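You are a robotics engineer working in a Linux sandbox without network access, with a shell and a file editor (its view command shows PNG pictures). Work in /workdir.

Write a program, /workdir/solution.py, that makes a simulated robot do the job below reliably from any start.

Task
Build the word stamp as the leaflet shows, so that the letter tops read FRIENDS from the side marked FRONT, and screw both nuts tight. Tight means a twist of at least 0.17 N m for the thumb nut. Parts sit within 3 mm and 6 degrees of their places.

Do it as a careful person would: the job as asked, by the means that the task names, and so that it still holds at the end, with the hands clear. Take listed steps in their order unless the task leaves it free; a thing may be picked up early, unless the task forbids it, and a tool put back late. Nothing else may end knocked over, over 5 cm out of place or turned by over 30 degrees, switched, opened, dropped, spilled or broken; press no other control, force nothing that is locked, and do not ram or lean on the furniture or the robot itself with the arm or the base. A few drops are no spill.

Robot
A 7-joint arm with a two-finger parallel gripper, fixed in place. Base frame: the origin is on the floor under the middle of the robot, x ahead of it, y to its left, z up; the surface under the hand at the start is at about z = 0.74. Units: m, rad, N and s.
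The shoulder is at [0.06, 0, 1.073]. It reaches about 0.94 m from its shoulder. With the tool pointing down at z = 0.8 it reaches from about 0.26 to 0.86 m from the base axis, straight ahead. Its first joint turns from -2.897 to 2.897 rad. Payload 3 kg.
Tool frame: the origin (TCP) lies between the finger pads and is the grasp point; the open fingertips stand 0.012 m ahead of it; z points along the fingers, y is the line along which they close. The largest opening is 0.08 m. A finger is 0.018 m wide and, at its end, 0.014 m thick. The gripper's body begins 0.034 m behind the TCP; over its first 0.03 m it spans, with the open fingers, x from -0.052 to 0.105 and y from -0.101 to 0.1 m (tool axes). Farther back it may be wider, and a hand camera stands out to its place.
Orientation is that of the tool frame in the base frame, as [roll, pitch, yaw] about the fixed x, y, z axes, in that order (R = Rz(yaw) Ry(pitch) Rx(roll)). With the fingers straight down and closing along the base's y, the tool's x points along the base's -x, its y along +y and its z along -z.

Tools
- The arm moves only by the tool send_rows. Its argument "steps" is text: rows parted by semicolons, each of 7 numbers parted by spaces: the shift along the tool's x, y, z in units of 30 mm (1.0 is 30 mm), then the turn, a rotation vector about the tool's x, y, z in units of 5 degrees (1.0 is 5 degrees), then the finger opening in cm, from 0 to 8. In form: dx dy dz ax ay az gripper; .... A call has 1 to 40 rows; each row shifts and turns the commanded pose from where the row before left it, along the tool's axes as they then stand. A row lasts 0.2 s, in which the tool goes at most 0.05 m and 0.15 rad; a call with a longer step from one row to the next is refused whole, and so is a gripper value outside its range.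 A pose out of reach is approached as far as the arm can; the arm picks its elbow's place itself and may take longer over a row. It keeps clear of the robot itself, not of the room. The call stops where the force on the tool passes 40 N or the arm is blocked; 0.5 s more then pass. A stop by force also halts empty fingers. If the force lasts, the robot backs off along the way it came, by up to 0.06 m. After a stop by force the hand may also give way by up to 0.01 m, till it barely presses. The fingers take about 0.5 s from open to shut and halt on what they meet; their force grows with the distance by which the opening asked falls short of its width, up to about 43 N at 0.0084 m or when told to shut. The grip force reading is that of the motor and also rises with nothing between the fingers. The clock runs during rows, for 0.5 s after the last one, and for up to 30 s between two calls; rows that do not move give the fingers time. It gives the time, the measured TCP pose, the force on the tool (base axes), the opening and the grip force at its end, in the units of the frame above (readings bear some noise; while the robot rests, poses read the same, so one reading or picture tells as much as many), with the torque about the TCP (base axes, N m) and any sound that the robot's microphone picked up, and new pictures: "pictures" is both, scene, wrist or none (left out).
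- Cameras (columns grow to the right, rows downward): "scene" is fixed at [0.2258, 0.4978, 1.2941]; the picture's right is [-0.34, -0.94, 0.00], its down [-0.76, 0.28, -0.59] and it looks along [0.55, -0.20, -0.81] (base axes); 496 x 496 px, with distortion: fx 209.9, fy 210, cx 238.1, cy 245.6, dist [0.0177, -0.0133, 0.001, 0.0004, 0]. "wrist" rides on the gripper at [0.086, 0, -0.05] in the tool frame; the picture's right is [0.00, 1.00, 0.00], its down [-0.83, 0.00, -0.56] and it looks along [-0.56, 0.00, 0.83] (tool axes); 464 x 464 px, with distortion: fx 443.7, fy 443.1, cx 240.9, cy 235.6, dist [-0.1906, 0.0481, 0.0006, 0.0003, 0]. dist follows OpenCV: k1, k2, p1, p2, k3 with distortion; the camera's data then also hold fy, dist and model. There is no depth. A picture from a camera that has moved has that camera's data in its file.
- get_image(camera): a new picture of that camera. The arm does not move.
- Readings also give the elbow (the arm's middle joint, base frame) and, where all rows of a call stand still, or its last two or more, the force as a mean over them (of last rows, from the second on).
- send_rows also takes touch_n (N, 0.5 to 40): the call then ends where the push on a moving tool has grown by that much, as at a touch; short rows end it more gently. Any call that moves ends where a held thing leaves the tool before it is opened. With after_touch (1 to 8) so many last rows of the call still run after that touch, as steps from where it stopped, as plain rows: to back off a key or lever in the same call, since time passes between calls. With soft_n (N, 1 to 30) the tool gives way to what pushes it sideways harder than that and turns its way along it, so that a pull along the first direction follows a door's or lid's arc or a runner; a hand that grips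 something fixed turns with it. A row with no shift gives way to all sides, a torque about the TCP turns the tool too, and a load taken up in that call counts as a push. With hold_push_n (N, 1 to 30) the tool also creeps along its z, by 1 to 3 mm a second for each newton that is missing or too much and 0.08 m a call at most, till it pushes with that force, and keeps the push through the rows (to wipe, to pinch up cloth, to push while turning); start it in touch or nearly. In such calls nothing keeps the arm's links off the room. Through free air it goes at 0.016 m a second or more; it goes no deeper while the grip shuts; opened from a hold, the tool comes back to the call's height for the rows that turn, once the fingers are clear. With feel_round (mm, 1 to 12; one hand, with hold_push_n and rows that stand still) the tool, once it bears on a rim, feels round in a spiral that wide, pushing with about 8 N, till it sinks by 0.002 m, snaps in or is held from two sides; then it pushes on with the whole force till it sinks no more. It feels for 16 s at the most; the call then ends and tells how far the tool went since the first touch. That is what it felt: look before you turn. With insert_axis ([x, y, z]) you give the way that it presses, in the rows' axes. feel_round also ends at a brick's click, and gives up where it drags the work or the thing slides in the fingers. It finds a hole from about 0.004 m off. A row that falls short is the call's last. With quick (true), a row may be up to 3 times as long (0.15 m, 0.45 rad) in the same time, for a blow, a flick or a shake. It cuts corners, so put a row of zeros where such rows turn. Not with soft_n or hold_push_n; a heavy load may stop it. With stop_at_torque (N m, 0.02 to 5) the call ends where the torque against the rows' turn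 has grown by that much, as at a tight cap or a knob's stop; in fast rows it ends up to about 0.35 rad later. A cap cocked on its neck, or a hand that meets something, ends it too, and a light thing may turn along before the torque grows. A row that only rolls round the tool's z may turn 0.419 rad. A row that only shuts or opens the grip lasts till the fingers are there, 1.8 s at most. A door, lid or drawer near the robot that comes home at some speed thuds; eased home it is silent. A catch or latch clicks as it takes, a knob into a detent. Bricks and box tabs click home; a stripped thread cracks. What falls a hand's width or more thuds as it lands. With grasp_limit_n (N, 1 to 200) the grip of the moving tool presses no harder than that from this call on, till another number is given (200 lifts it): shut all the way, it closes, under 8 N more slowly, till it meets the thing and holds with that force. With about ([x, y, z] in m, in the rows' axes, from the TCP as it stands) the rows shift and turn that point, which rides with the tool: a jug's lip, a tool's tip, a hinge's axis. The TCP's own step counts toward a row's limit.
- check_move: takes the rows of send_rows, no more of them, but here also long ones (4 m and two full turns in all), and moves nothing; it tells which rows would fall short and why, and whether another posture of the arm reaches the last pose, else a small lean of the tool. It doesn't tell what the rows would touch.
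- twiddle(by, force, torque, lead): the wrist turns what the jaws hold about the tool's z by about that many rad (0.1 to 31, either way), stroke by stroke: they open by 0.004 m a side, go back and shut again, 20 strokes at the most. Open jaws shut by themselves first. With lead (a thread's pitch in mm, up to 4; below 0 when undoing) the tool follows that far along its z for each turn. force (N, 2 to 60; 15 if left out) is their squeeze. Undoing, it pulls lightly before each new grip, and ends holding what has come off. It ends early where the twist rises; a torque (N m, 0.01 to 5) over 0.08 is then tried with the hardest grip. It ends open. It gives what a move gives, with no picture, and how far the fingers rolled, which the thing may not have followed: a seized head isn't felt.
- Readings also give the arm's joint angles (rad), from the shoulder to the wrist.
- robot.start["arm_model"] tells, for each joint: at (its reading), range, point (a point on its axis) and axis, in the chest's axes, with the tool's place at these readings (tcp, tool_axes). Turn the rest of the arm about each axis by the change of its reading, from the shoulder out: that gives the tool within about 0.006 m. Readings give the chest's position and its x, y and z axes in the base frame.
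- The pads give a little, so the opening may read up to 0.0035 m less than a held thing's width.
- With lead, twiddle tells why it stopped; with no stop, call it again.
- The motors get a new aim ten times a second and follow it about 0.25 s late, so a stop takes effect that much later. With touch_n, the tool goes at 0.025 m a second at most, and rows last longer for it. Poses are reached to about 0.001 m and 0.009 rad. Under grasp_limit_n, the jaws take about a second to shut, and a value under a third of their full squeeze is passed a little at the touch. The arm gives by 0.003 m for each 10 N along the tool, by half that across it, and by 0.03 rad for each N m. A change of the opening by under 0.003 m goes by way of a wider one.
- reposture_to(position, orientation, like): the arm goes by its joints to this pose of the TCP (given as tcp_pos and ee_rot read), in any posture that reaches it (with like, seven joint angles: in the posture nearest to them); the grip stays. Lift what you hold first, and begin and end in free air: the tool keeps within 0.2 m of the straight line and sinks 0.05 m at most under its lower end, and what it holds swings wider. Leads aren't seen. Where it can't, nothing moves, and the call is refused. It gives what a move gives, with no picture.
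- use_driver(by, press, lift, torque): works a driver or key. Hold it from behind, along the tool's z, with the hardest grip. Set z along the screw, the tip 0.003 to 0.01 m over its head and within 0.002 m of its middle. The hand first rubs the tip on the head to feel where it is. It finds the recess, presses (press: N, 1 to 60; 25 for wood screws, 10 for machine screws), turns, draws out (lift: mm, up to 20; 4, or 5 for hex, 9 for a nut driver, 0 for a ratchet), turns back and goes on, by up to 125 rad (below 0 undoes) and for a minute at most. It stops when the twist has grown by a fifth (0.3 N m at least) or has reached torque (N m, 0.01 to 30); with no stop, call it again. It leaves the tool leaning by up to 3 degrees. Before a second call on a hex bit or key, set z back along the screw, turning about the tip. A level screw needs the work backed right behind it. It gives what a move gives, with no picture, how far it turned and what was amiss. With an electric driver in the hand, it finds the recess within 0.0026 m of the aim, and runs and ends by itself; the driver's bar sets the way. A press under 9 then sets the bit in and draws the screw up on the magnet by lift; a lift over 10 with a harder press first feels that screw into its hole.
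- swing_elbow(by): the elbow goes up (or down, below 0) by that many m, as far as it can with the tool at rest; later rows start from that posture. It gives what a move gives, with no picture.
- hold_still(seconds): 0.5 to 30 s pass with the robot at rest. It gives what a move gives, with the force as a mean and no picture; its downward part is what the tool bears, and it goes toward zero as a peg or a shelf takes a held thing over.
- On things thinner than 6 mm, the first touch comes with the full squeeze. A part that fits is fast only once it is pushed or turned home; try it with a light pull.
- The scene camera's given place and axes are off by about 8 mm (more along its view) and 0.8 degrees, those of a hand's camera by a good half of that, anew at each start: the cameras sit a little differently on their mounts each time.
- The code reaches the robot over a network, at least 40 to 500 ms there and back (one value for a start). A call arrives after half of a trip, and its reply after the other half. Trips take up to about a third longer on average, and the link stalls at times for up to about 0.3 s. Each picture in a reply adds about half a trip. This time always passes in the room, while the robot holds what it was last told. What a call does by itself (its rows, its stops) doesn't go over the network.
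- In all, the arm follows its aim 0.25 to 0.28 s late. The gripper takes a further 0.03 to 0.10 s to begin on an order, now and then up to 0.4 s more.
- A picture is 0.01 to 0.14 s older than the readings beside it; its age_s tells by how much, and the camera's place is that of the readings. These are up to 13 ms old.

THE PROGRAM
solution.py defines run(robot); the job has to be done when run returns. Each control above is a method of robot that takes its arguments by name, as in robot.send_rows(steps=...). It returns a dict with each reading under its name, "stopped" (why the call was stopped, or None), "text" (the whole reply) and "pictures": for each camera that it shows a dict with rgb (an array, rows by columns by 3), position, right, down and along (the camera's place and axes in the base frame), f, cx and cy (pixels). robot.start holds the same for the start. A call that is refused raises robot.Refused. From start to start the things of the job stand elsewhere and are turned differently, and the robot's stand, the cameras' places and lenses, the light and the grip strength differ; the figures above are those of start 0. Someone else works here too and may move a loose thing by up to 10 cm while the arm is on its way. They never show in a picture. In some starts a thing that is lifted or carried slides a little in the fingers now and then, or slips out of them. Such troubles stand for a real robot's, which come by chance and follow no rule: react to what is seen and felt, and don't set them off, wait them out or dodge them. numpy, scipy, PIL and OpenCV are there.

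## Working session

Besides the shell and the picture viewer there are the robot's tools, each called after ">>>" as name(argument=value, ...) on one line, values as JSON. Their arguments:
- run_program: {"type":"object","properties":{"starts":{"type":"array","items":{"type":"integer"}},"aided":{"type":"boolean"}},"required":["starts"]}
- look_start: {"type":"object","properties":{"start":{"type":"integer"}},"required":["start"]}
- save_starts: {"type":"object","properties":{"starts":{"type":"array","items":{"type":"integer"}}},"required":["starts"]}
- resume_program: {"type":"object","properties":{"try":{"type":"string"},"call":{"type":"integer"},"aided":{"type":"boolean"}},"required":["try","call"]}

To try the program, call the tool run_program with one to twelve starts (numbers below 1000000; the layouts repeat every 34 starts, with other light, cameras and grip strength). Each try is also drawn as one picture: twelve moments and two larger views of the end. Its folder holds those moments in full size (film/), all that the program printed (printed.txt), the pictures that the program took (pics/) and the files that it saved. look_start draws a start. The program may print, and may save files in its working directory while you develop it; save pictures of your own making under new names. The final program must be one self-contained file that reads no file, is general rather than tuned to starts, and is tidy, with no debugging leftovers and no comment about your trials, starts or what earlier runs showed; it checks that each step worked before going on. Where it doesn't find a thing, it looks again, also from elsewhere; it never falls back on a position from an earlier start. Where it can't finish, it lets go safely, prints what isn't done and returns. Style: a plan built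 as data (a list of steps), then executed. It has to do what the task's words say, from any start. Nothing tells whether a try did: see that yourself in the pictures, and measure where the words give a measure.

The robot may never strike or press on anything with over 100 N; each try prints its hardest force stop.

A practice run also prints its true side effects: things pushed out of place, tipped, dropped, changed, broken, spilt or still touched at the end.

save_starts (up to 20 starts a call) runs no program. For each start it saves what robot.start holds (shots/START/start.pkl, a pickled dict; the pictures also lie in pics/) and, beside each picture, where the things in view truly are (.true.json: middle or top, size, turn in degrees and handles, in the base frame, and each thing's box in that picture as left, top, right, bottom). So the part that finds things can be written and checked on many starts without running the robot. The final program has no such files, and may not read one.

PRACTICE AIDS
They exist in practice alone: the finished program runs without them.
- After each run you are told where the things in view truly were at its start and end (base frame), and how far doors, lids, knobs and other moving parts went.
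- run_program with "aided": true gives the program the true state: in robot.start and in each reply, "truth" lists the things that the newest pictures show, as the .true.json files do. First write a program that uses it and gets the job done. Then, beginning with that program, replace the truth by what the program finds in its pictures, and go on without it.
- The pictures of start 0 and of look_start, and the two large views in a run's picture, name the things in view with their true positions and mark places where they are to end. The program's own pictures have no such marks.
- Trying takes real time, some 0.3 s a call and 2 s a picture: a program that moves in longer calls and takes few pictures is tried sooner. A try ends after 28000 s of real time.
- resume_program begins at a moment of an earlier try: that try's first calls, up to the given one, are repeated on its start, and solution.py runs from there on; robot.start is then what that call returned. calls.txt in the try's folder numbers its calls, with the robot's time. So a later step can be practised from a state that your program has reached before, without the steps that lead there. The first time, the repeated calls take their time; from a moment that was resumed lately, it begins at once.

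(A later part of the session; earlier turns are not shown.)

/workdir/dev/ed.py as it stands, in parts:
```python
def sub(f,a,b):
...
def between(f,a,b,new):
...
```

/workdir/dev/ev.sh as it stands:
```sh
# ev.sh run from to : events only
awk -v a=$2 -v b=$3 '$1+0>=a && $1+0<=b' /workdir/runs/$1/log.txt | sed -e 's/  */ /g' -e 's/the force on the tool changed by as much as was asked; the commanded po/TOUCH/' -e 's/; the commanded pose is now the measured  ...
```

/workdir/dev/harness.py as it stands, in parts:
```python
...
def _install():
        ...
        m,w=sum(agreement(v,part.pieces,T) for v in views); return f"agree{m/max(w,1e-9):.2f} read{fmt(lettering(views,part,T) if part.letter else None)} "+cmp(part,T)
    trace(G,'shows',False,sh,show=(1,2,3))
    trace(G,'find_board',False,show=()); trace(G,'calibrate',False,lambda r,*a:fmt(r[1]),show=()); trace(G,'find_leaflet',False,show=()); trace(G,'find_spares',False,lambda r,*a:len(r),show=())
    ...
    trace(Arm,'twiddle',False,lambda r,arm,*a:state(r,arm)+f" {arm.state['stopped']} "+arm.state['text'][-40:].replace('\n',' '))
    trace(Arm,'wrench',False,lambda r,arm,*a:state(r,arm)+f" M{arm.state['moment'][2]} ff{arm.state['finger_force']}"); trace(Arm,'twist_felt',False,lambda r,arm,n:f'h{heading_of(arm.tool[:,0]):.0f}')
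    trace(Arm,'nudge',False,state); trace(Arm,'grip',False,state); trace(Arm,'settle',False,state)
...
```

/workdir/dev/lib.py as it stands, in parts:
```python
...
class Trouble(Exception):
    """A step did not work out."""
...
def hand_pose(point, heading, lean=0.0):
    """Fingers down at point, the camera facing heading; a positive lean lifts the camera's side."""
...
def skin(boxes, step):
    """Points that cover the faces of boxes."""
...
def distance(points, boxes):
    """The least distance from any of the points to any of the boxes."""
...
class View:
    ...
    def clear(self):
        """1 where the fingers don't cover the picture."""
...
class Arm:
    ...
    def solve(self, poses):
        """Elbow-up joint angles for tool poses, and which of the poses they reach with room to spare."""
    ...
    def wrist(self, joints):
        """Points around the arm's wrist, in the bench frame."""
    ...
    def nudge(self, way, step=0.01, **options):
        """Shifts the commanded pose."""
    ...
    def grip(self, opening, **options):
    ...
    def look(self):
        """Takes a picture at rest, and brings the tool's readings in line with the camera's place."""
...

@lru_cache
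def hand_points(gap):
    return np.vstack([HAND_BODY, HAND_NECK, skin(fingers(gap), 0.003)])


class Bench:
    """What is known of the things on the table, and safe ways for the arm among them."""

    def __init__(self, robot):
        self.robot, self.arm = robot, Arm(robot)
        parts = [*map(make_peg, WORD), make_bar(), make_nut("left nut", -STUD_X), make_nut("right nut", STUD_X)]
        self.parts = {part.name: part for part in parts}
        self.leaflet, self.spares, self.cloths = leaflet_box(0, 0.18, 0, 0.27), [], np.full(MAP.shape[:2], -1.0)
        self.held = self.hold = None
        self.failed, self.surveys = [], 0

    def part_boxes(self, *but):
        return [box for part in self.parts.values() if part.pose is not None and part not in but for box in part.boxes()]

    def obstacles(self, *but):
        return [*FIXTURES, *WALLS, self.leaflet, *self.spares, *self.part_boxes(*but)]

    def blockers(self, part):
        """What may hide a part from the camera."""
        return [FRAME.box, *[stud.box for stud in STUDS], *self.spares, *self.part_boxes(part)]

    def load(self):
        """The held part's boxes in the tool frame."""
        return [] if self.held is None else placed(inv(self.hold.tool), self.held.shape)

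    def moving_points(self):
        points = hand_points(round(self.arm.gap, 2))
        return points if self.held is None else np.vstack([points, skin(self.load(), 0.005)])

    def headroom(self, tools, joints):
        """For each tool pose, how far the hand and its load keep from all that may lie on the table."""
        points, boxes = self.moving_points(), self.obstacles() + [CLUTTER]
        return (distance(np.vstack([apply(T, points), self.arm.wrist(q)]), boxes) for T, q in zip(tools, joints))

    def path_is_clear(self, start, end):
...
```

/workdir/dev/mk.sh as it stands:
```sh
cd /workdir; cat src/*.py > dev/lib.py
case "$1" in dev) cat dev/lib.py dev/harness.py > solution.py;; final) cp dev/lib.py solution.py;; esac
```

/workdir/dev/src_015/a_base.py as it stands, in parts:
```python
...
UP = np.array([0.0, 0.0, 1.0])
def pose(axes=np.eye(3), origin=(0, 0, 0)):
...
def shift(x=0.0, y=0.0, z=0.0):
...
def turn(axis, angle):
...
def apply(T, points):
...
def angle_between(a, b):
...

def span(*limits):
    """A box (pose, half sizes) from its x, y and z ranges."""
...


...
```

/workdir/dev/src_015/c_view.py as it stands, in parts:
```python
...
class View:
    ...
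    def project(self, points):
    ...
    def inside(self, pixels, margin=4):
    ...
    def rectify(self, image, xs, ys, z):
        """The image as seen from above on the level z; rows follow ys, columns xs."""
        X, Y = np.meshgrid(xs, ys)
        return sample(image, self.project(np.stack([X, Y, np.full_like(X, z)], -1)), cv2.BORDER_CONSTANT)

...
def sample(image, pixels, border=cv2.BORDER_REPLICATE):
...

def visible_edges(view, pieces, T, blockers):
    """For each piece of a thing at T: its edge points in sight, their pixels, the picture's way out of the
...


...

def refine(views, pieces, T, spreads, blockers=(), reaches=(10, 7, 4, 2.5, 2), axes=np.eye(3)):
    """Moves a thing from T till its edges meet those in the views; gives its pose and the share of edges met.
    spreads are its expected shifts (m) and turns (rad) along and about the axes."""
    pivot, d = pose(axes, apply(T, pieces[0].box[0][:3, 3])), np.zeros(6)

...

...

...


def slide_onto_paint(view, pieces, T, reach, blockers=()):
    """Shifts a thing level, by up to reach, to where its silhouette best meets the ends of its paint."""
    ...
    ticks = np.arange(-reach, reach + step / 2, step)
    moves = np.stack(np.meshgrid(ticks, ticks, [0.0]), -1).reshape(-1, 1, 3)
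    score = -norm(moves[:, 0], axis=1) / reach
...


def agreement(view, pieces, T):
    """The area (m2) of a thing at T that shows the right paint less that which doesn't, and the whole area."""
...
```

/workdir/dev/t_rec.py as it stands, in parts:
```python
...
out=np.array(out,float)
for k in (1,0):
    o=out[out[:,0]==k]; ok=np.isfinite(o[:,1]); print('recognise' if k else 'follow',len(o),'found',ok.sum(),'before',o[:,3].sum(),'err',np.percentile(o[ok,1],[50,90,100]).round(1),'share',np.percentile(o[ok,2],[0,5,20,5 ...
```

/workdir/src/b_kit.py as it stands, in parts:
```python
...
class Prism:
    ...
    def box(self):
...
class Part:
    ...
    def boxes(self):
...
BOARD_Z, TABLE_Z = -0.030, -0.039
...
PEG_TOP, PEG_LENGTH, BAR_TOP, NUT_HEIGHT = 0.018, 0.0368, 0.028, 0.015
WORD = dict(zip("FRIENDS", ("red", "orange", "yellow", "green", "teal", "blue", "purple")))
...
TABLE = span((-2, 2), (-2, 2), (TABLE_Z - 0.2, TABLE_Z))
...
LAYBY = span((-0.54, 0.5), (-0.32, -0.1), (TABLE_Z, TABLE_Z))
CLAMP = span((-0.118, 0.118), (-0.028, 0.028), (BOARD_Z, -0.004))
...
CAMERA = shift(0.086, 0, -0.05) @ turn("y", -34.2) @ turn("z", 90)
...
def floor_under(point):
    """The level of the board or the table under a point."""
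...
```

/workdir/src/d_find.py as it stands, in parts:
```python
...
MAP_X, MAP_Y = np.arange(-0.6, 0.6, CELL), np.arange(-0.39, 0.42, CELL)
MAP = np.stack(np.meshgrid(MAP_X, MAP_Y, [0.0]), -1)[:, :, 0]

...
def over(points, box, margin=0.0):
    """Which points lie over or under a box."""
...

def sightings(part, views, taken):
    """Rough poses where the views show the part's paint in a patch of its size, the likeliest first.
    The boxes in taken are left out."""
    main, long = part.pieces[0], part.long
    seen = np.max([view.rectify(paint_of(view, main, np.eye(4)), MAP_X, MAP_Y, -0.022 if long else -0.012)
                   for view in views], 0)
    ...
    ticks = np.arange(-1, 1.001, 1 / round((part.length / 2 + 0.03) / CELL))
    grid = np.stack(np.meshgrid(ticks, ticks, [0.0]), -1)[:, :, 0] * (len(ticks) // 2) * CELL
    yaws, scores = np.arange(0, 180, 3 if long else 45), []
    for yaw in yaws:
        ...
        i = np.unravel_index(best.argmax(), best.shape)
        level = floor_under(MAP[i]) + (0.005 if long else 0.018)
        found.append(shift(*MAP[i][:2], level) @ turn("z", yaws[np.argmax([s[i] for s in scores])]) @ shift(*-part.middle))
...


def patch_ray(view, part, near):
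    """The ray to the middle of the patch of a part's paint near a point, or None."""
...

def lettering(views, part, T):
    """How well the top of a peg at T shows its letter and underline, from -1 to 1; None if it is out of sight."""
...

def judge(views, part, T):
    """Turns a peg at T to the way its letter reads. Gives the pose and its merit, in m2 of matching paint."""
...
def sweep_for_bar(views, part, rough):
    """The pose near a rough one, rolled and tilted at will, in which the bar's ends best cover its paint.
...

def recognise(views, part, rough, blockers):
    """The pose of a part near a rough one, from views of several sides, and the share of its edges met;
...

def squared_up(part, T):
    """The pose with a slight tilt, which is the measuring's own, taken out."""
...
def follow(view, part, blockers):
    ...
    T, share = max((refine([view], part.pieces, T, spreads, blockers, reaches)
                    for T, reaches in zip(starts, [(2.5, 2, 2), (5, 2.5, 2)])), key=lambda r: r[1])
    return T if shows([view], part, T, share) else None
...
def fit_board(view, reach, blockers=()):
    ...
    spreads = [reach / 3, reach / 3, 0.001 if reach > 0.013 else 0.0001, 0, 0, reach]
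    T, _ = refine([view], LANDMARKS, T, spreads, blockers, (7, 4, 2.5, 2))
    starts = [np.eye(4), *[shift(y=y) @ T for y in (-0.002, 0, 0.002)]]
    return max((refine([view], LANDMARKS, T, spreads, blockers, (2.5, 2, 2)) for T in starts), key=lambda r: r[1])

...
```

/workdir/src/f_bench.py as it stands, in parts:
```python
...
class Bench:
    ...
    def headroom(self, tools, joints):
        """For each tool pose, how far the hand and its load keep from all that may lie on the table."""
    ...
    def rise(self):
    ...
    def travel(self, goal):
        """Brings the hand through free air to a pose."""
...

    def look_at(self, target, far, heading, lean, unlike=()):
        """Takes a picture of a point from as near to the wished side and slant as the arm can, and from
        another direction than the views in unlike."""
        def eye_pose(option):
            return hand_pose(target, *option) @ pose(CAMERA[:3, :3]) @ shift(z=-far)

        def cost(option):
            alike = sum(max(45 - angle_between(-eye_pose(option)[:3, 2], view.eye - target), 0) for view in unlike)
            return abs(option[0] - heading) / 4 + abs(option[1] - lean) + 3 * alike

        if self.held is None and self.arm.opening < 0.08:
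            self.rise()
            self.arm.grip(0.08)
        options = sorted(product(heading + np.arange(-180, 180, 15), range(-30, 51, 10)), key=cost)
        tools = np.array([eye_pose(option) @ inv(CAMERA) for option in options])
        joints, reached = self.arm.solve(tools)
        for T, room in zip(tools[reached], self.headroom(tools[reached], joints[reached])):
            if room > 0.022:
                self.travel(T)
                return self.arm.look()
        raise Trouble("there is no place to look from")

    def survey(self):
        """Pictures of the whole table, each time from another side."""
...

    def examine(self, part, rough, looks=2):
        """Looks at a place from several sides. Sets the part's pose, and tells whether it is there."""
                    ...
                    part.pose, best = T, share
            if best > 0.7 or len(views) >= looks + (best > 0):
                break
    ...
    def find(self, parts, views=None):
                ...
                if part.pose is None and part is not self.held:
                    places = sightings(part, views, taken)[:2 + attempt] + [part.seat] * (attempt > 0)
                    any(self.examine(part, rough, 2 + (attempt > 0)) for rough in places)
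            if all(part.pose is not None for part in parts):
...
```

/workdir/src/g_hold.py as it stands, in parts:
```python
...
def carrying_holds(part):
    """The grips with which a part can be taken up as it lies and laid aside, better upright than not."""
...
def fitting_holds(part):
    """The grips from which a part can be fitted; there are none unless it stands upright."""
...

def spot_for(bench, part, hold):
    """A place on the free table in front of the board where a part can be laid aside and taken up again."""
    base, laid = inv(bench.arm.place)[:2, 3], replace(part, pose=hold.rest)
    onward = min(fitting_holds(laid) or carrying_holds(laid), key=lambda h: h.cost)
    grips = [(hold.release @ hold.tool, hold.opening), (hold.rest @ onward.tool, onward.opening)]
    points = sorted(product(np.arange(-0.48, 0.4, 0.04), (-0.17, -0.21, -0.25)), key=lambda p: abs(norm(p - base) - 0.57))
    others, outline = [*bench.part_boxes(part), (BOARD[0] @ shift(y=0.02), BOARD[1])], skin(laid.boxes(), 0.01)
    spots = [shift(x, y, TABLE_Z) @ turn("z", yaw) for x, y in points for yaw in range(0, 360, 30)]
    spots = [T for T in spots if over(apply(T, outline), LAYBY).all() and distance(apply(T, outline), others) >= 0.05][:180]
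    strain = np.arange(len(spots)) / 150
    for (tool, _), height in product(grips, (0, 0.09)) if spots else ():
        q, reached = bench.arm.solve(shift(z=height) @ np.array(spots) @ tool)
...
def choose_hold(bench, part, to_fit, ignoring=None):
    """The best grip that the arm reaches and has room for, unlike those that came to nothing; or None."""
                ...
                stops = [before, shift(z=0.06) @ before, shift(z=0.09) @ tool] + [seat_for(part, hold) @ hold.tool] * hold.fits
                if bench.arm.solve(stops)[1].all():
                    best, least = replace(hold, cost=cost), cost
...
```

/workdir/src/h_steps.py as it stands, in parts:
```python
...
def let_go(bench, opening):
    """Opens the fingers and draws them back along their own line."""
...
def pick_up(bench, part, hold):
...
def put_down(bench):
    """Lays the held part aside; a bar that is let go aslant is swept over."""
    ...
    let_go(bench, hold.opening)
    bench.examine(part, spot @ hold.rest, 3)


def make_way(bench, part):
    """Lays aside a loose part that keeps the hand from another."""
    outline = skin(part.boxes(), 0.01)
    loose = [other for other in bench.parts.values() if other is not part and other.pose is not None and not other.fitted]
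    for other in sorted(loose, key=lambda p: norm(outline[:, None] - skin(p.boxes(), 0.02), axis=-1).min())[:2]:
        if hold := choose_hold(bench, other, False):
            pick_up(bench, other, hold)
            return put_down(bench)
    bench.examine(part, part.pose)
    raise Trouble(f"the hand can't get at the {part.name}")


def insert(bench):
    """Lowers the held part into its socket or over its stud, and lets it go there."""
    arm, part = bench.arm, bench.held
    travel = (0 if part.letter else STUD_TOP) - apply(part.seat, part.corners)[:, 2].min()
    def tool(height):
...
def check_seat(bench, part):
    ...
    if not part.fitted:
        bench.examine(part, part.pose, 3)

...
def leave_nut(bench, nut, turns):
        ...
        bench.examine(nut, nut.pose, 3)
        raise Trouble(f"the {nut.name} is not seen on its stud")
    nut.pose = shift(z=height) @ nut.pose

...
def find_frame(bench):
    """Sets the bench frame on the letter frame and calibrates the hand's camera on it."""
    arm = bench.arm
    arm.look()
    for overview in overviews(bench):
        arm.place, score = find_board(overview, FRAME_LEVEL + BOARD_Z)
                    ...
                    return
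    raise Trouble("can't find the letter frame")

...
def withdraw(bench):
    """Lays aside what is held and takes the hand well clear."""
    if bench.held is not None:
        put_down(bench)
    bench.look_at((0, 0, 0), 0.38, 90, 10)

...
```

View /workdir/dev/a.png

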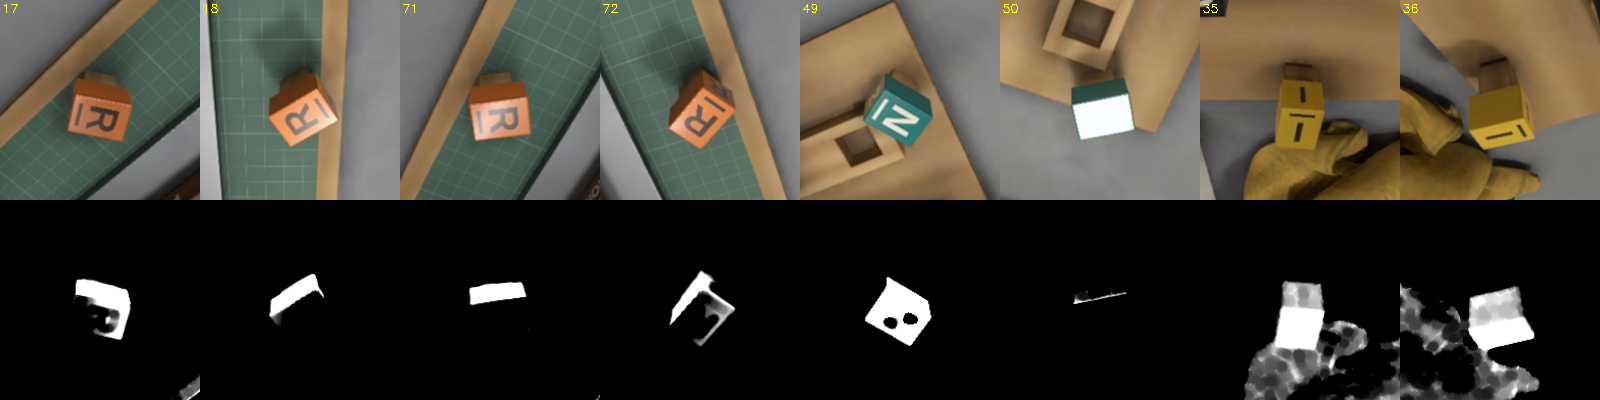

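```bash
cd /workdir/dev; cp -r ../src src_016; cat ed.py; cat > /tmp/e1.py <<'E'
from ed import *
between('d_find.py','def lettering(','def judge(','''@lru_cache
def letter_print(letter):
    """The brightness of a peg's top with its letter and underline, in cells of 0.25 mm."""
    ink = np.zeros((200, 200), np.uint8)
    cv2.putText(ink, letter, (30, 160), cv2.FONT_HERSHEY_SIMPLEX, 5, 255, 19)
    x, y, width, height = cv2.boundingRect(ink)
    half = 5 if letter == "I" else 22
    top = np.zeros((88, 62), np.float32)
    top[12:64, 31 - half:31 + half] = cv2.resize(ink[y:y + height, x:x + width], (2 * half, 52))
    top[73:80, 7:55] = 255
    return cv2.GaussianBlur(top, (0, 0), 2.5) * (-1 if WORD[letter] in ("orange", "yellow") else 1)


def lettering(views, part, T):
    """How well the top of a peg at T shows its letter, from -1 to 1; None if it is out of sight."""
    face = apply(T, level_grid(np.arange(-30.5, 31), np.arange(43.5, -44, -1)) * 0.00025)
    scores = []
    for view in views:
        pixels = view.project(face)
        if angle_between(view.eye - T[:3, 3], T[:3, 2]) < 72 and view.inside(pixels, 0).all():
            patch = sample(view.rgb.sum(-1), pixels)
            scores.append(cv2.matchTemplate(patch, letter_print(part.letter)[3:-3, 3:-3], cv2.TM_CCOEFF_NORMED).max())
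    return max(scores, default=None)


def search_letter(view, part, near):
    """The pose of a peg that stands near a point, from its letter alone."""
    grid = level_grid(np.arange(-60, 61), np.arange(60, -61, -1)) * 0.0005
    grey, template, best = view.rgb.sum(-1), letter_print(part.letter)[::2, ::2], (-np.inf, None)
    for yaw in range(0, 360, 6):
        T = shift(*near[:2], floor_under(near) + PEG_LENGTH) @ turn("z", yaw)
        patch = sample(grey, view.project(apply(T, grid)))
        scores = cv2.matchTemplate(patch, template, cv2.TM_CCOEFF_NORMED)
        middle = np.unravel_index(scores.argmax(), scores.shape) + np.array(template.shape) // 2
        best = max(best, (scores.max(), T @ shift(*grid[tuple(middle)])), key=lambda b: b[0])
    return best[1]


''')
between('d_find.py','def recognise(','def squared_up(','''def guess_from_paint(views, part, near):
    """Poses in which a small part near a point may lie, from where its patches of paint meet."""
    rays = [(view.eye, way) for view in views if (way := patch_ray(view, part, near)) is not None]
    crosses = [np.eye(3) - np.outer(way, way) for _, way in rays]
    near = np.linalg.solve(sum(crosses) + 0.01 * np.eye(3), sum(c @ r[0] for c, r in zip(crosses, rays)) + 0.01 * near)
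    for rest in part.rests if len(rays) > 1 else ():
        poses = [shift(*near) @ turn("z", yaw) @ rest @ shift(*-part.middle) for yaw in range(0, 360, 12)]
        merits = np.array([sum(agreement(view, part.pieces, T)[0] for view in views) for T in poses])
        peaks = [k for k in np.argsort(-merits) if merits[k] >= max(merits[k - 1], merits[(k + 1) % len(poses)])]
        yield from (poses[k] for k in peaks[:3])


def guess_bar(views, part, rough):
    """Poses in which the bar may lie near a rough one: standing, or rolled over and tilted."""
    yield from (slide_onto_paint(view, part.pieces, rough @ turn("z", a), 0.015) for view in views for a in (-2, 2))
    for roll in (0, 90):
        T = sweep_for_bar(views, part, rough @ turn("x", roll))
        yield from (T, T @ shift(*part.middle) @ turn("x", 180) @ shift(*-part.middle))


def recognise(views, part, rough, blockers):
    """The pose of a part near a rough one, from views of several sides, and the share of its edges met;
    None if they don't show it."""
    near, best = apply(rough, part.middle), (-np.inf, None, 0)
    trials = [(T, WIDE) for T in (guess_bar(views, part, rough) if part.long else guess_from_paint(views, part, near))]
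    trials += [(search_letter(view, part, near), NARROW) for view in views if part.letter]
    for trial, reaches in trials:
        T, share = refine(views, part.pieces, trial, [0.006] * 3 + [0.03, 0.03, 0.1], blockers, reaches)
        T, merit = judge(views, part, T)
        lowest = apply(T, part.corners)[:, 2].min() - floor_under(apply(T, part.middle))
        merit += 0.0004 * share - 0.08 * max(-lowest - 0.002, 0) - 0.01 * np.clip(lowest - 0.003, 0, 0.006)
        best = max(best, (merit, T, share), key=lambda b: b[0])
    return (squared_up(part, best[1]), best[2]) if trials and shows(views, part, *best[1:]) else None


def shows(views, part, T, share):
    """Whether the views bear out a part's pose: its edges, its paint, which gloss may wash out, and its letter."""
    matching, whole = sum(agreement(view, part.pieces, T) for view in views)
    reading = lettering(views, part, T) if part.letter and T[2, 2] > 0.9 else None
    if reading is not None and reading < max(0.35, lettering(views, part, T @ turn("z", 180))):
        return False
    return share > 0.48 and matching > max(1.3 - 2 * share, -0.55 if (reading or 0) > 0.75 else -0.2) * whole


''')
sub('a_base.py','''def span(*limits):''','''def level_grid(xs, ys):
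    """Points on the level z = 0; rows follow ys, columns xs."""
    return np.stack(np.meshgrid(xs, ys, [0.0]), -1)[:, :, 0]


def span(*limits):''')
sub('d_find.py','MAP = np.stack(np.meshgrid(MAP_X, MAP_Y, [0.0]), -1)[:, :, 0]','MAP = level_grid(MAP_X, MAP_Y)')
sub('d_find.py','grid = np.stack(np.meshgrid(ticks, ticks, [0.0]), -1)[:, :, 0] * (len','grid = level_grid(ticks, ticks) * (len')
sub('d_find.py','grid = np.stack(np.meshgrid(ticks, ticks, [0.0]), -1)[:, :, 0]\n','grid = level_grid(ticks, ticks)\n')
sub('c_view.py','''        X, Y = np.meshgrid(xs, ys)
        return sample(image, self.project(np.stack([X, Y, np.full_like(X, z)], -1)), cv2.BORDER_CONSTANT)''','''        return sample(image, self.project(level_grid(xs, ys) + z * UP), cv2.BORDER_CONSTANT)''')
sub('c_view.py','moves = np.stack(np.meshgrid(ticks, ticks, [0.0]), -1).reshape(-1, 1, 3)','moves = level_grid(ticks, ticks).reshape(-1, 1, 3)')
sub('c_view.py','''def visible_edges(''','''WIDE, NARROW = (10, 7, 4, 2.5, 2), (2.5, 2, 2)  # how far (pixels) edges are sought, round by round


def visible_edges(''')
sub('c_view.py','reaches=(10, 7, 4, 2.5, 2), axes=np.eye(3)):','reaches=WIDE):')
sub('c_view.py','''    spreads are its expected shifts (m) and turns (rad) along and about the axes."""
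    pivot, d = pose(axes, apply(T, pieces[0].box[0][:3, 3])), np.zeros(6)''','''    spreads are its expected shifts (m) and turns (rad)."""
    pivot, d = shift(*apply(T, pieces[0].box[0][:3, 3])), np.zeros(6)''')
sub('d_find.py','[(2.5, 2, 2), (5, 2.5, 2)]','[NARROW, (5, 2.5, 2)]')
sub('d_find.py','blockers, (2.5, 2, 2)) for T in starts','blockers, NARROW) for T in starts')
sub('d_find.py','blockers, (7, 4, 2.5, 2))','blockers, WIDE[1:])')
E
cp /tmp/e1.py e_tmp.py; python3 e_tmp.py; grep -n "axes=" ../src/*.py; sh mk.sh; time OMP_NUM_THREADS=1 python3 t_rec.py 'peg [RIN]' 016_start168
```

```text
def sub(f,a,b):
    f='/workdir/'+f; s=open(f).read(); assert s.count(a)==1,(f,s.count(a),a); open(f,'w').write(s.replace(a,b))
def between(f,a,b,new):
    f='/workdir/'+f; s=open(f).read(); assert s.count(a)==1,(f,a); i=s.index(a); j=s.index(b,i+1) if b else len(s); open(f,'w').write(s[:i]+new+s[j:])
../src/a_base.py:30:def pose(axes=np.eye(3), origin=(0, 0, 0)):
../src/c_view.py:177:def refine(views, pieces, T, spreads, blockers=(), reaches=(10, 7, 4, 2.5, 2), axes=np.eye(3)):
recognise 28 found 10 before 10.0 err [0.8 1.1 1.2] share [0.72 0.76 0.81 0.86]Traceback (most recent call last):
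  File "/workdir/dev/e_tmp.py", line 2, in <module>
    between('d_find.py','def lettering(','def judge(','''@lru_cache
    ~~~~~~~^^^^^^^^^^^^^^^^^^^^^^^^^^^^^^^^^^^^^^^^^^^^^^^^^^^^^^^^
    def letter_print(letter):
    ^^^^^^^^^^^^^^^^^^^^^^^^^
    ...<35 lines>...
    
    
    ''')
    ^^^^
  File "/workdir/dev/ed.py", line 4, in between
    f='/workdir/'+f; s=open(f).read(); assert s.count(a)==1,(f,a); i=s.index(a); j=s.index(b,i+1) if b else len(s); open(f,'w').write(s[:i]+new+s[j:])
                       ~~~~^^^
FileNotFoundError: [Errno 2] No such file or directory: '/workdir/d_find.py'
Traceback (most recent call last):
  File "/workdir/dev/t_rec.py", line 29, in <module>
    o=out[out[:,0]==k]; ok=np.isfinite(o[:,1]); print('recognise' if k else 'follow',len(o),'found',ok.sum(),'before',o[:,3].sum(),'err',np.percentile(o[ok,1],[50,90,100]).round(1),'share',np.percentile(o[ok,2],[0,5,20,50]).round(2))
                                                                                                                                         ~~~~~~~~~~~~~^^^^^^^^^^^^^^^^^^^^^
IndexError: index -1 is out of bounds for axis 0 with size 0

real	0m43.057s
user	0m41.493s
sys	0m1.353s
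```

```bash
cd /workdir/dev; cat > ed.py <<'E'
def path(f): return '/workdir/'+(f if '/' in f else 'src/'+f)
def sub(f,a,b):
    f=path(f); s=open(f).read(); assert s.count(a)==1,(f,s.count(a),a); open(f,'w').write(s.replace(a,b))
def between(f,a,b,new):
    f=path(f); s=open(f).read(); assert s.count(a)==1,(f,a); i=s.index(a); j=s.index(b,i+1) if b else len(s); open(f,'w').write(s[:i]+new+s[j:])
E
python3 e_tmp.py; sed -i 's/^for k in (1,0):/for k in {*out[:,0]}:/' t_rec.py; sh mk.sh; time OMP_NUM_THREADS=1 python3 t_rec.py 'peg [RIN]' 016_start168 2>&1 | tail
```

```text
recognise 28 found 25 before 10.0 err [1.  1.3 1.5] share [0.81 0.81 0.86 0.88]
real	1m3.332s
user	1m1.591s
sys	0m1.585s
```

```bash
cd /workdir/dev; cat > e_tmp.py <<'E'
from ed import *
sub('d_find.py','''def sightings(part, views, taken):
    """Rough poses where the views show the part's paint in a patch of its size, the likeliest first.
    The boxes in taken are left out."""''','''def sightings(part, views, taken, lift=0.0):
    """Rough poses, by lift over the table, where the views show the part's paint in a patch of its size,
    the likeliest first. The boxes in taken are left out."""''')
sub('d_find.py','MAP_X, MAP_Y, -0.022 if long else -0.012)','MAP_X, MAP_Y, lift - (0.022 if long else 0.012))')
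sub('d_find.py','level = floor_under(MAP[i]) + (0.005','level = floor_under(MAP[i]) + lift + (0.005')
sub('f_bench.py','''                    places = sightings(part, views, taken)[:2 + attempt] + [part.seat] * (attempt > 0)
                    any(self.examine(part, rough, 2 + (attempt > 0)) for rough in places)''','''                    on_stamp = [T for T in sightings(part, views, taken, 0.05) if over(apply(T, part.middle), CLAMP)]
                    places = sightings(part, views, taken)[:2 + attempt] + [*on_stamp, part.seat] * (attempt > 0)
                    any(self.examine(part, rough) for rough in places)''')
sub('f_bench.py','def examine(self, part, rough, looks=2):','def examine(self, part, rough):')
sub('f_bench.py','if best > 0.7 or len(views) >= looks + (best > 0):','if best > 0.7 or (best == 0 and len(views) == 3):')
between('f_bench.py','    def look_at(','    def survey(','''    def look_at(self, target, far, heading, lean, unlike=()):
        """Takes a picture of a point from as near to the wished distance, side and slant as the arm can, and
        from another direction than the views in unlike."""
        def cost(option):
            way = -(hand_pose(target, *option) @ CAMERA)[:3, 2]
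            alike = sum(max(45 - angle_between(way, view.eye - target), 0) for view in unlike)
            return abs(option[0] - heading) / 4 + abs(option[1] - lean) + 3 * alike

        if self.held is None and self.arm.opening < 0.08:
            self.rise()
            self.arm.grip(0.08)
        options = sorted(product(heading + np.arange(-180, 180, 15), range(-30, 51, 10)), key=cost)
        eyes = np.array([hand_pose(target, *option) @ pose(CAMERA[:3, :3]) for option in options])
        for back in far * np.array([1, 1.4, 2, 2.8]):
            tools = eyes @ shift(z=-back) @ inv(CAMERA)
            joints, reached = self.arm.solve(tools)
            for T, room in zip(tools[reached], self.headroom(tools[reached], joints[reached])):
                if room > 0.022:
                    self.travel(T)
                    return self.arm.look()
        raise Trouble("there is no place to look from")

''')
s=open(path('h_steps.py')).read().replace(', 3)\n        raise Trouble(f"the {nut',')\n        raise Trouble(f"the {nut').replace('spot @ hold.rest, 3)','spot @ hold.rest)').replace('bench.examine(part, part.pose, 3)','bench.examine(part, part.pose)'); open(path('h_steps.py'),'w').write(s)
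between('h_steps.py','def make_way(','def insert(','''def make_way(bench, part):
    """Lays aside a loose part that keeps the hand from another."""
    def apart(other):
        return norm(skin(part.boxes(), 0.01)[:, None] - skin(other.boxes(), 0.02), axis=-1).min()

    loose = [other for other in bench.parts.values() if other is not part and other.pose is not None and not other.fitted]
    for other in sorted(loose, key=apart):
        if apart(other) < 0.1 and (hold := choose_hold(bench, other, False)):
            pick_up(bench, other, hold)
            return put_down(bench)
    bench.examine(part, part.pose)
    raise Trouble(f"the hand can't get at the {part.name}")


''')
sub('g_hold.py','''                if bench.arm.solve(stops)[1].all():''','''                if bench.arm.solve(stops)[1].all() and distance(bench.arm.wrist(q), boxes + [TABLE]) > 0.005:''')
sub('dev/harness.py',"lambda r,arm,n:f'h","lambda r,arm,*a:f'h")
E
python3 e_tmp.py; grep -n "examine(" ../src/*.py; sh mk.sh; sh ev.sh 016_start164 560 900 | head -20; cat sim.py | head -60
```

```text
../src/f_bench.py:141:    def examine(self, part, rough):
../src/f_bench.py:170:                    any(self.examine(part, rough) for rough in places)
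../src/h_steps.py:18:        bench.examine(part, seen)
../src/h_steps.py:26:        bench.examine(part, seen)
../src/h_steps.py:49:    bench.examine(part, spot @ hold.rest)
../src/h_steps.py:62:    bench.examine(part, part.pose)
../src/h_steps.py:117:        bench.examine(part, part.pose)
../src/h_steps.py:144:        bench.examine(nut, nut.pose)
 609.7 rec ([-356.0 86.9 6.5 h56.1 t0.0] 0.9293) c[-356.0, 86.9, -11.9] T<-356.5 85.7 -11.6 y57 t0> 4s (1/20)
 681.0 > survey 
 (0/24)
 811.1 > survey 
import sys,pickle,time; sys.path.insert(0,'/workdir/dev')
import lib
from lib import *
from lay2 import T as truth
np.set_printoptions(suppress=True,linewidth=200,precision=3)
L={v:k for k,v in WORD.items()}
class Mock:
    class Refused(Exception): pass
    def __init__(s,n): s.start=pickle.load(open(f'/workdir/shots/{n}/start.pkl','rb'))
def setup(n):
    r=Mock(n); b=Bench(r); D=truth(n)
    P,sc=find_board(View(r.start['pictures']['scene']),0.749)
    if 'letter frame' in D: P=shift(*D['letter frame']['centre'][:2],0.7786)@turn('z',D['letter frame']['yaw'])
    elif 'pink letter peg' in D:
        y=D['pink letter peg']['yaw']; P=shift(*D['pink letter peg']['centre'][:2],0.7786)@turn('z',y)@shift(0.2735,0.05)
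    if n==33:
        D9=pickle.load(open('/workdir/runs/009_start33/log.pkl','rb')); P=D9['place'].copy(); P[2,3]=0.7786
    b.arm.place=P; y0=heading_of(P[:,0]); nuts=['left nut','right nut']
    b.leaflet=leaflet_box(0,0.2,0,0.22)
    for k,t in D.items():
        c=k.split()[0]; p=apply(inv(P),t['centre']); R=turn('z',t.get('yaw',0)-y0)
        if c in L and 'peg' in k:
            part=b.parts['peg '+L[c]]; h=t['foot_top_z'][1]-t['foot_top_z'][0]
            rest=np.eye(4) if t['tilt']<10 else turn('x',180) if t['tilt']>170 else turn('y',t['tilt']) if h<0.02 else turn('x',t['tilt'])
            part.pose=shift(*p)@R@rest@shift(z=PEG_LENGTH/2)
        elif c=='handle': part=b.parts['handle bar']; part.pose=shift(*p)@R@shift(z=-0.016)
        elif c=='thumb' and nuts: part=b.parts[nuts.pop(0)]; part.pose=shift(*p)@shift(z=0.0075)
        elif 'peg' in k: b.spares.append(span((p[0]-.009,p[0]+.009),(p[1]-.012,p[1]+.012),(BOARD_Z,0.007))); continue
        else: continue
        part.pose=shift(z=floor_under(p)-apply(part.pose,part.corners)[:,2].min())@part.pose
    return b
```

```bash
cd /workdir/dev; cat > e_tmp.py <<'E'
from ed import *
between('g_hold.py','def spot_for(','    others, outline =','''def spot_for(bench, part, hold):
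    """A place on the free table in front of the board where a part can be laid aside and taken up again."""
    def awkwardness(point):
        to_edge = (point - LAYBY[0][:2, 3] + LAYBY[1][:2]).min()
        return abs(norm(point - inv(bench.arm.place)[:2, 3]) - 0.57) + 2 * max(0.15 - to_edge, 0)

    laid = replace(part, pose=hold.rest)
    onward = min(fitting_holds(laid) or carrying_holds(laid), key=lambda h: h.cost)
    grips = [(hold.release @ hold.tool, hold.opening), (hold.rest @ onward.tool, onward.opening)]
    points = sorted(product(np.arange(-0.48, 0.4, 0.04), (-0.17, -0.21, -0.25)), key=awkwardness)
''')
sub('h_steps.py','''def make_way(bench, part):''','''def empty_hand(bench):
    """Lays aside what is held or, failing that, sets it down where it is."""
    try:
        if bench.held is not None:
            put_down(bench)
    except Trouble as trouble:
        print(trouble)
        if bench.held is not None:
            bench.arm.nudge((0, 0, TABLE_Z - bench.arm.tool[2, 3]), 0.005, touch_n=2)
            let_go(bench, bench.hold.opening)


def make_way(bench, part):''')
sub('h_steps.py','''    """Lays aside what is held and takes the hand well clear."""
    if bench.held is not None:
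        put_down(bench)
''','''    """Takes the hand well clear."""
''')
sub('h_steps.py','''            if bench.held is not None:
                put_down(bench)
            action''','''            empty_hand(bench)
            action''')
sub('h_steps.py','''    arm = bench.arm
    arm.look()
    for overview''','''    arm, former = bench.arm, bench.arm.place
    arm.look()
    for overview''')
sub('h_steps.py','''    raise Trouble("can't find the letter frame")''','''    arm.place = former
    raise Trouble("can't find the letter frame")''')
E
python3 e_tmp.py; sh mk.sh dev; cat dry.py | head -50; (OMP_NUM_THREADS=1 timeout 500 python3 dry.py 3:1 | tail -20) & (OMP_NUM_THREADS=1 timeout 500 python3 dry.py 32:1 | tail -20); wait
```

```text
from sim import *
import copy, builtins
class Fake:
    class Refused(Exception): pass
    def __init__(s,n,shake=0):
        s.w=setup(n); s.start=s.w.robot.start; s.kin=s.w.arm; s.P=s.w.arm.place; s.T=s.kin.measured(); s.q=s.kin.joints; s.gap=0.08; s.held=None; s.t=0; s.n=n; s.picks=[]
        rng=np.random.default_rng(n+1000*shake)
        for i,p in enumerate(s.w.parts.values()):
            if p.pose is None: p.pose=shift(0.2+0.07*(i%2),-0.04 if not p.letter else -0.16-0.05*i,0)@resting(p,np.eye(4)); p.pose=shift(z=floor_under(p.pose[:3,3]))@p.pose
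        if shake:
            for p in s.w.parts.values():
                if rng.random()<0.4:
                    for _ in range(50):
                        T=shift(*(p.pose[:2,3]+rng.uniform(-0.07,0.07,2)))@turn('z',rng.uniform(0,360) if not p.long else heading_of(p.pose[:,0])+rng.uniform(-30,30))@p.rests[rng.integers(len(p.rests))]
                        T=shift(z=floor_under(T[:3,3])-apply(T,p.corners)[:,2].min())@T
                        if distance(skin(placed(T,p.shape),0.005),swollen(s.w.obstacles(p),0.0)+[(B@shift(z=0.01),h+[0,0,0.01]) for B,h in FIXTURES])>0.006 and norm(apply(s.P,T[:3,3])[:2])<0.9: p.pose=T; break
    def reply(s,pic=False):
        C=s.T@CAMERA; r=dict(tcp_pos=s.T[:3,3].tolist(),ee_rot=Rotation.from_matrix(s.T[:3,:3]).as_euler('xyz'),finger_gap=s.gap,stopped=None,time_s=s.t,moment=[0,0,0.25]); r['joint angles']=s.q
        if s.held: s.held.pose=inv(s.P)@s.T@s.grasp
        r['pictures']={'wrist':dict(s.start['pictures']['wrist'],position=C[:3,3],right=C[:3,0],down=C[:3,1],along=C[:3,2]),'scene':s.start['pictures']['scene']}
        return r
    def get_image(s,camera): return s.reply()
    def reposture_to(s,position,orientation,like):
        s.T=pose(Rotation.from_euler('xyz',orientation).as_matrix(),position); s.q=np.array(like); s.t+=3; return s.reply()
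    def twiddle(s,by,lead,torque):
        tool=inv(s.P)@s.T; nut=min(s.w.parts.values(),key=lambda p:norm((p.pose-tool)[:3,3])); d=min(by/2/np.pi*0.001,nut_gap(nut)+0.0005); nut.pose=shift(z=-d)@nut.pose
        s.t+=by*4; r=s.reply(); r['stopped']='rose to the torque' if nut_gap(nut)<-0.00049 else None; return r
    def send_rows(s,steps,**k):
        for row in steps.split(';'):
            v=np.array(row.split(),float); s.T=s.T@twist([*v[:3]*0.03,*np.radians(v[3:6]*5)]); s.t+=0.2
        s.t+=0.8; tool=inv(s.P)@s.T
        if 'stop_at_torque' in k: return dict(s.reply(),stopped='torque')
        if v[6]==0 and s.held is None and B.parts['right nut'].fitted: s.gap=0.021; return s.reply()
        if abs(v[:6]).max()>0:
            q,ok=s.kin.solve([tool]); s.q=q[0]
            if not ok[0]: print('  unreachable row',tool[:3,3],q[0])
            r=distance(apply(tool,hand_points(round(s.gap,3))),[*FIXTURES,TABLE,BOARD,*s.w.spares]+[b for p in s.w.parts.values() if p.pose is not None and p is not s.held for b in p.boxes()])
            if r<=0: print('  touch at',tool[:3,3],'gap',round(s.gap,3),'holding',s.held and s.held.name)
        if v[6]==0 and s.held is None:
            p=min(s.w.parts.values(),key=lambda p:distance(tool[None,:3,3],p.boxes())); s.held=p; s.grasp=inv(tool)@p.pose
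            s.gap=B.parts[p.name].pose is None and HOLD[0].width; s.picks.append(p.name[-1] if p.letter else p.name[0])
        elif v[6]>0:
            if s.held:
                p=s.held; s.held=None; p.pose=tool@s.grasp
                if norm((p.pose-p.seat)[:3,3])<0.004: p.pose[2,3]=p.seat[2,3]
                else: p.pose=shift(z=floor_under(p.pose[:3,3])-apply(p.pose,p.corners)[:,2].min())@p.pose
            s.gap=v[6]/100
        return s.reply()
HOLD=[None]
def dry(n,shake=0):Traceback (most recent call last):
  File "/workdir/dev/dry.py", line 69, in <module>
    for a in sys.argv[1:]: dry(*map(int,a.split(':')))
                           ~~~^^^^^^^^^^^^^^^^^^^^^^^^
  File "/workdir/dev/dry.py", line 65, in dry
    try: lib.run(R)
         ~~~~~~~^^^
  File "/workdir/dev/lib.py", line 1665, in run
    if not carry_out(bench, *step):
           ~~~~~~~~~^^^^^^^^^^^^^^
  File "/workdir/dev/lib.py", line 1654, in carry_out
    action(bench, *arguments)
    ~~~~~~^^^^^^^^^^^^^^^^^^^
  File "/workdir/dev/lib.py", line 1560, in take_stock
    bench.find(loose, views)
    ~~~~~~~~~~^^^^^^^^^^^^^^
  File "/workdir/dev/lib.py", line 1186, in find
    on_stamp = [T for T in sightings(part, views, taken, 0.05) if over(apply(T, part.middle), CLAMP)]
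                           ~~~~~~~~~^^^^^^^^^^^^^^^^^^^^^^^^^^
TypeError: dry.<locals>.<lambda>() takes 3 positional arguments but 4 were given
Traceback (most recent call last):
  File "/workdir/dev/dry.py", line 69, in <module>
    for a in sys.argv[1:]: dry(*map(int,a.split(':')))
                           ~~~^^^^^^^^^^^^^^^^^^^^^^^^
  File "/workdir/dev/dry.py", line 65, in dry
    try: lib.run(R)
         ~~~~~~~^^^
  File "/workdir/dev/lib.py", line 1665, in run
    if not carry_out(bench, *step):
           ~~~~~~~~~^^^^^^^^^^^^^^
  File "/workdir/dev/lib.py", line 1654, in carry_out
    action(bench, *arguments)
    ~~~~~~^^^^^^^^^^^^^^^^^^^
  File "/workdir/dev/lib.py", line 1560, in take_stock
    bench.find(loose, views)
    ~~~~~~~~~~^^^^^^^^^^^^^^
  File "/workdir/dev/lib.py", line 1186, in find
    on_stamp = [T for T in sightings(part, views, taken, 0.05) if over(apply(T, part.middle), CLAMP)]
                           ~~~~~~~~~^^^^^^^^^^^^^^^^^^^^^^^^^^
TypeError: dry.<locals>.<lambda>() takes 3 positional arguments but 4 were given
```

```bash
cd /workdir/dev; sed -n 50,70p dry.py | cut -c1-260; sed -i 's/lib.sightings=lambda \([a-z]*\),\([a-z]*\),\([a-z]*\):/lib.sightings=lambda \1,\2,\3,lift=0:/' dry.py;  (OMP_NUM_THREADS=1 timeout 500 python3 dry.py 3:1 2>&1| tail -12) & (OMP_NUM_THREADS=1 timeout 500 python3 dry.py 32:1 2>&1| tail -12); wait
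```

```text
def dry(n,shake=0):
    global B
    R=Fake(n,shake); W=R.w.parts
    lib.find_board=lambda v,z:(R.P,0.4); lib.white_point=lambda v:np.ones(3); lib.fit_board=lambda *a:(np.eye(4),0.9); lib.calibrate=lambda v,p,m,s:(p,m,0.9)
    lib.find_leaflet=lambda v:R.w.leaflet; lib.find_cloths=lambda v:R.w.cloths; lib.find_spares=lambda v:R.w.spares
    lib.sightings=lambda p,v,t:[W[p.name].pose]; lib.recognise=lambda v,p,r,b:(W[p.name].pose,0.9); lib.follow=lambda v,p,b:W[p.name].pose
    lib.agreement=lambda *a:np.ones(2); lib.shows=lambda *a:True
    lib.refine=lambda v,pieces,T,*a,**k:(next(W[p.name].pose for p in B.parts.values() if p.pieces is pieces),0.9)
    init=Bench.__init__; pu=lib.pick_up
    def i2(b,r):
        global B
        init(b,r); B=b
    def pu2(b,p,h): HOLD[0]=h; return pu(b,p,h)
    Bench.__init__=i2; lib.pick_up=pu2; t0=time.time()
    lib.print=lambda m: None if m.startswith('The stamp') else print('  ',m)
    try: lib.run(R)
    finally: Bench.__init__=init; lib.pick_up=pu
    print(n,shake,''.join(R.picks),f'sim {R.t:.0f}s cpu {time.time()-t0:.0f}s',flush=True)
if __name__=='__main__':
    for a in sys.argv[1:]: dry(*map(int,a.split(':')))
  touch at [0.092 0.    0.045] gap 0.03 holding None
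  touch at [0.092 0.    0.045] gap 0.03 holding None
3 1 FFRIEEENNNDSShlrr sim 1390s cpu 78s
  unreachable row [-0.204 -0.178 -0.003] [ 2.343  1.235 -0.915  2.45   0.411 -0.28  -1.885]
  unreachable row [-0.223 -0.209  0.006] [ 2.491  1.221 -0.973  2.539  0.265 -0.229 -1.698]
  touch at [ 0.092 -0.     0.045] gap 0.03 holding None
  touch at [ 0.092 -0.     0.045] gap 0.03 holding None
32 1 FRRRRIIENDDDShhlrrr sim 1472s cpu 84s
```

```bash
cd /workdir/dev; sh mk.sh dev; tail -8 ../solution.py
```

```text
    def pr(*a): say('PRINT',*a); builtins.print(f"{S['bench'].arm.state['time_s']:.0f}",*a)
    G['print']=pr
    return say
_run=run
def run(robot):
    say=_install()
    try: _run(robot)
    except Exception: say(traceback.format_exc()); raise
```

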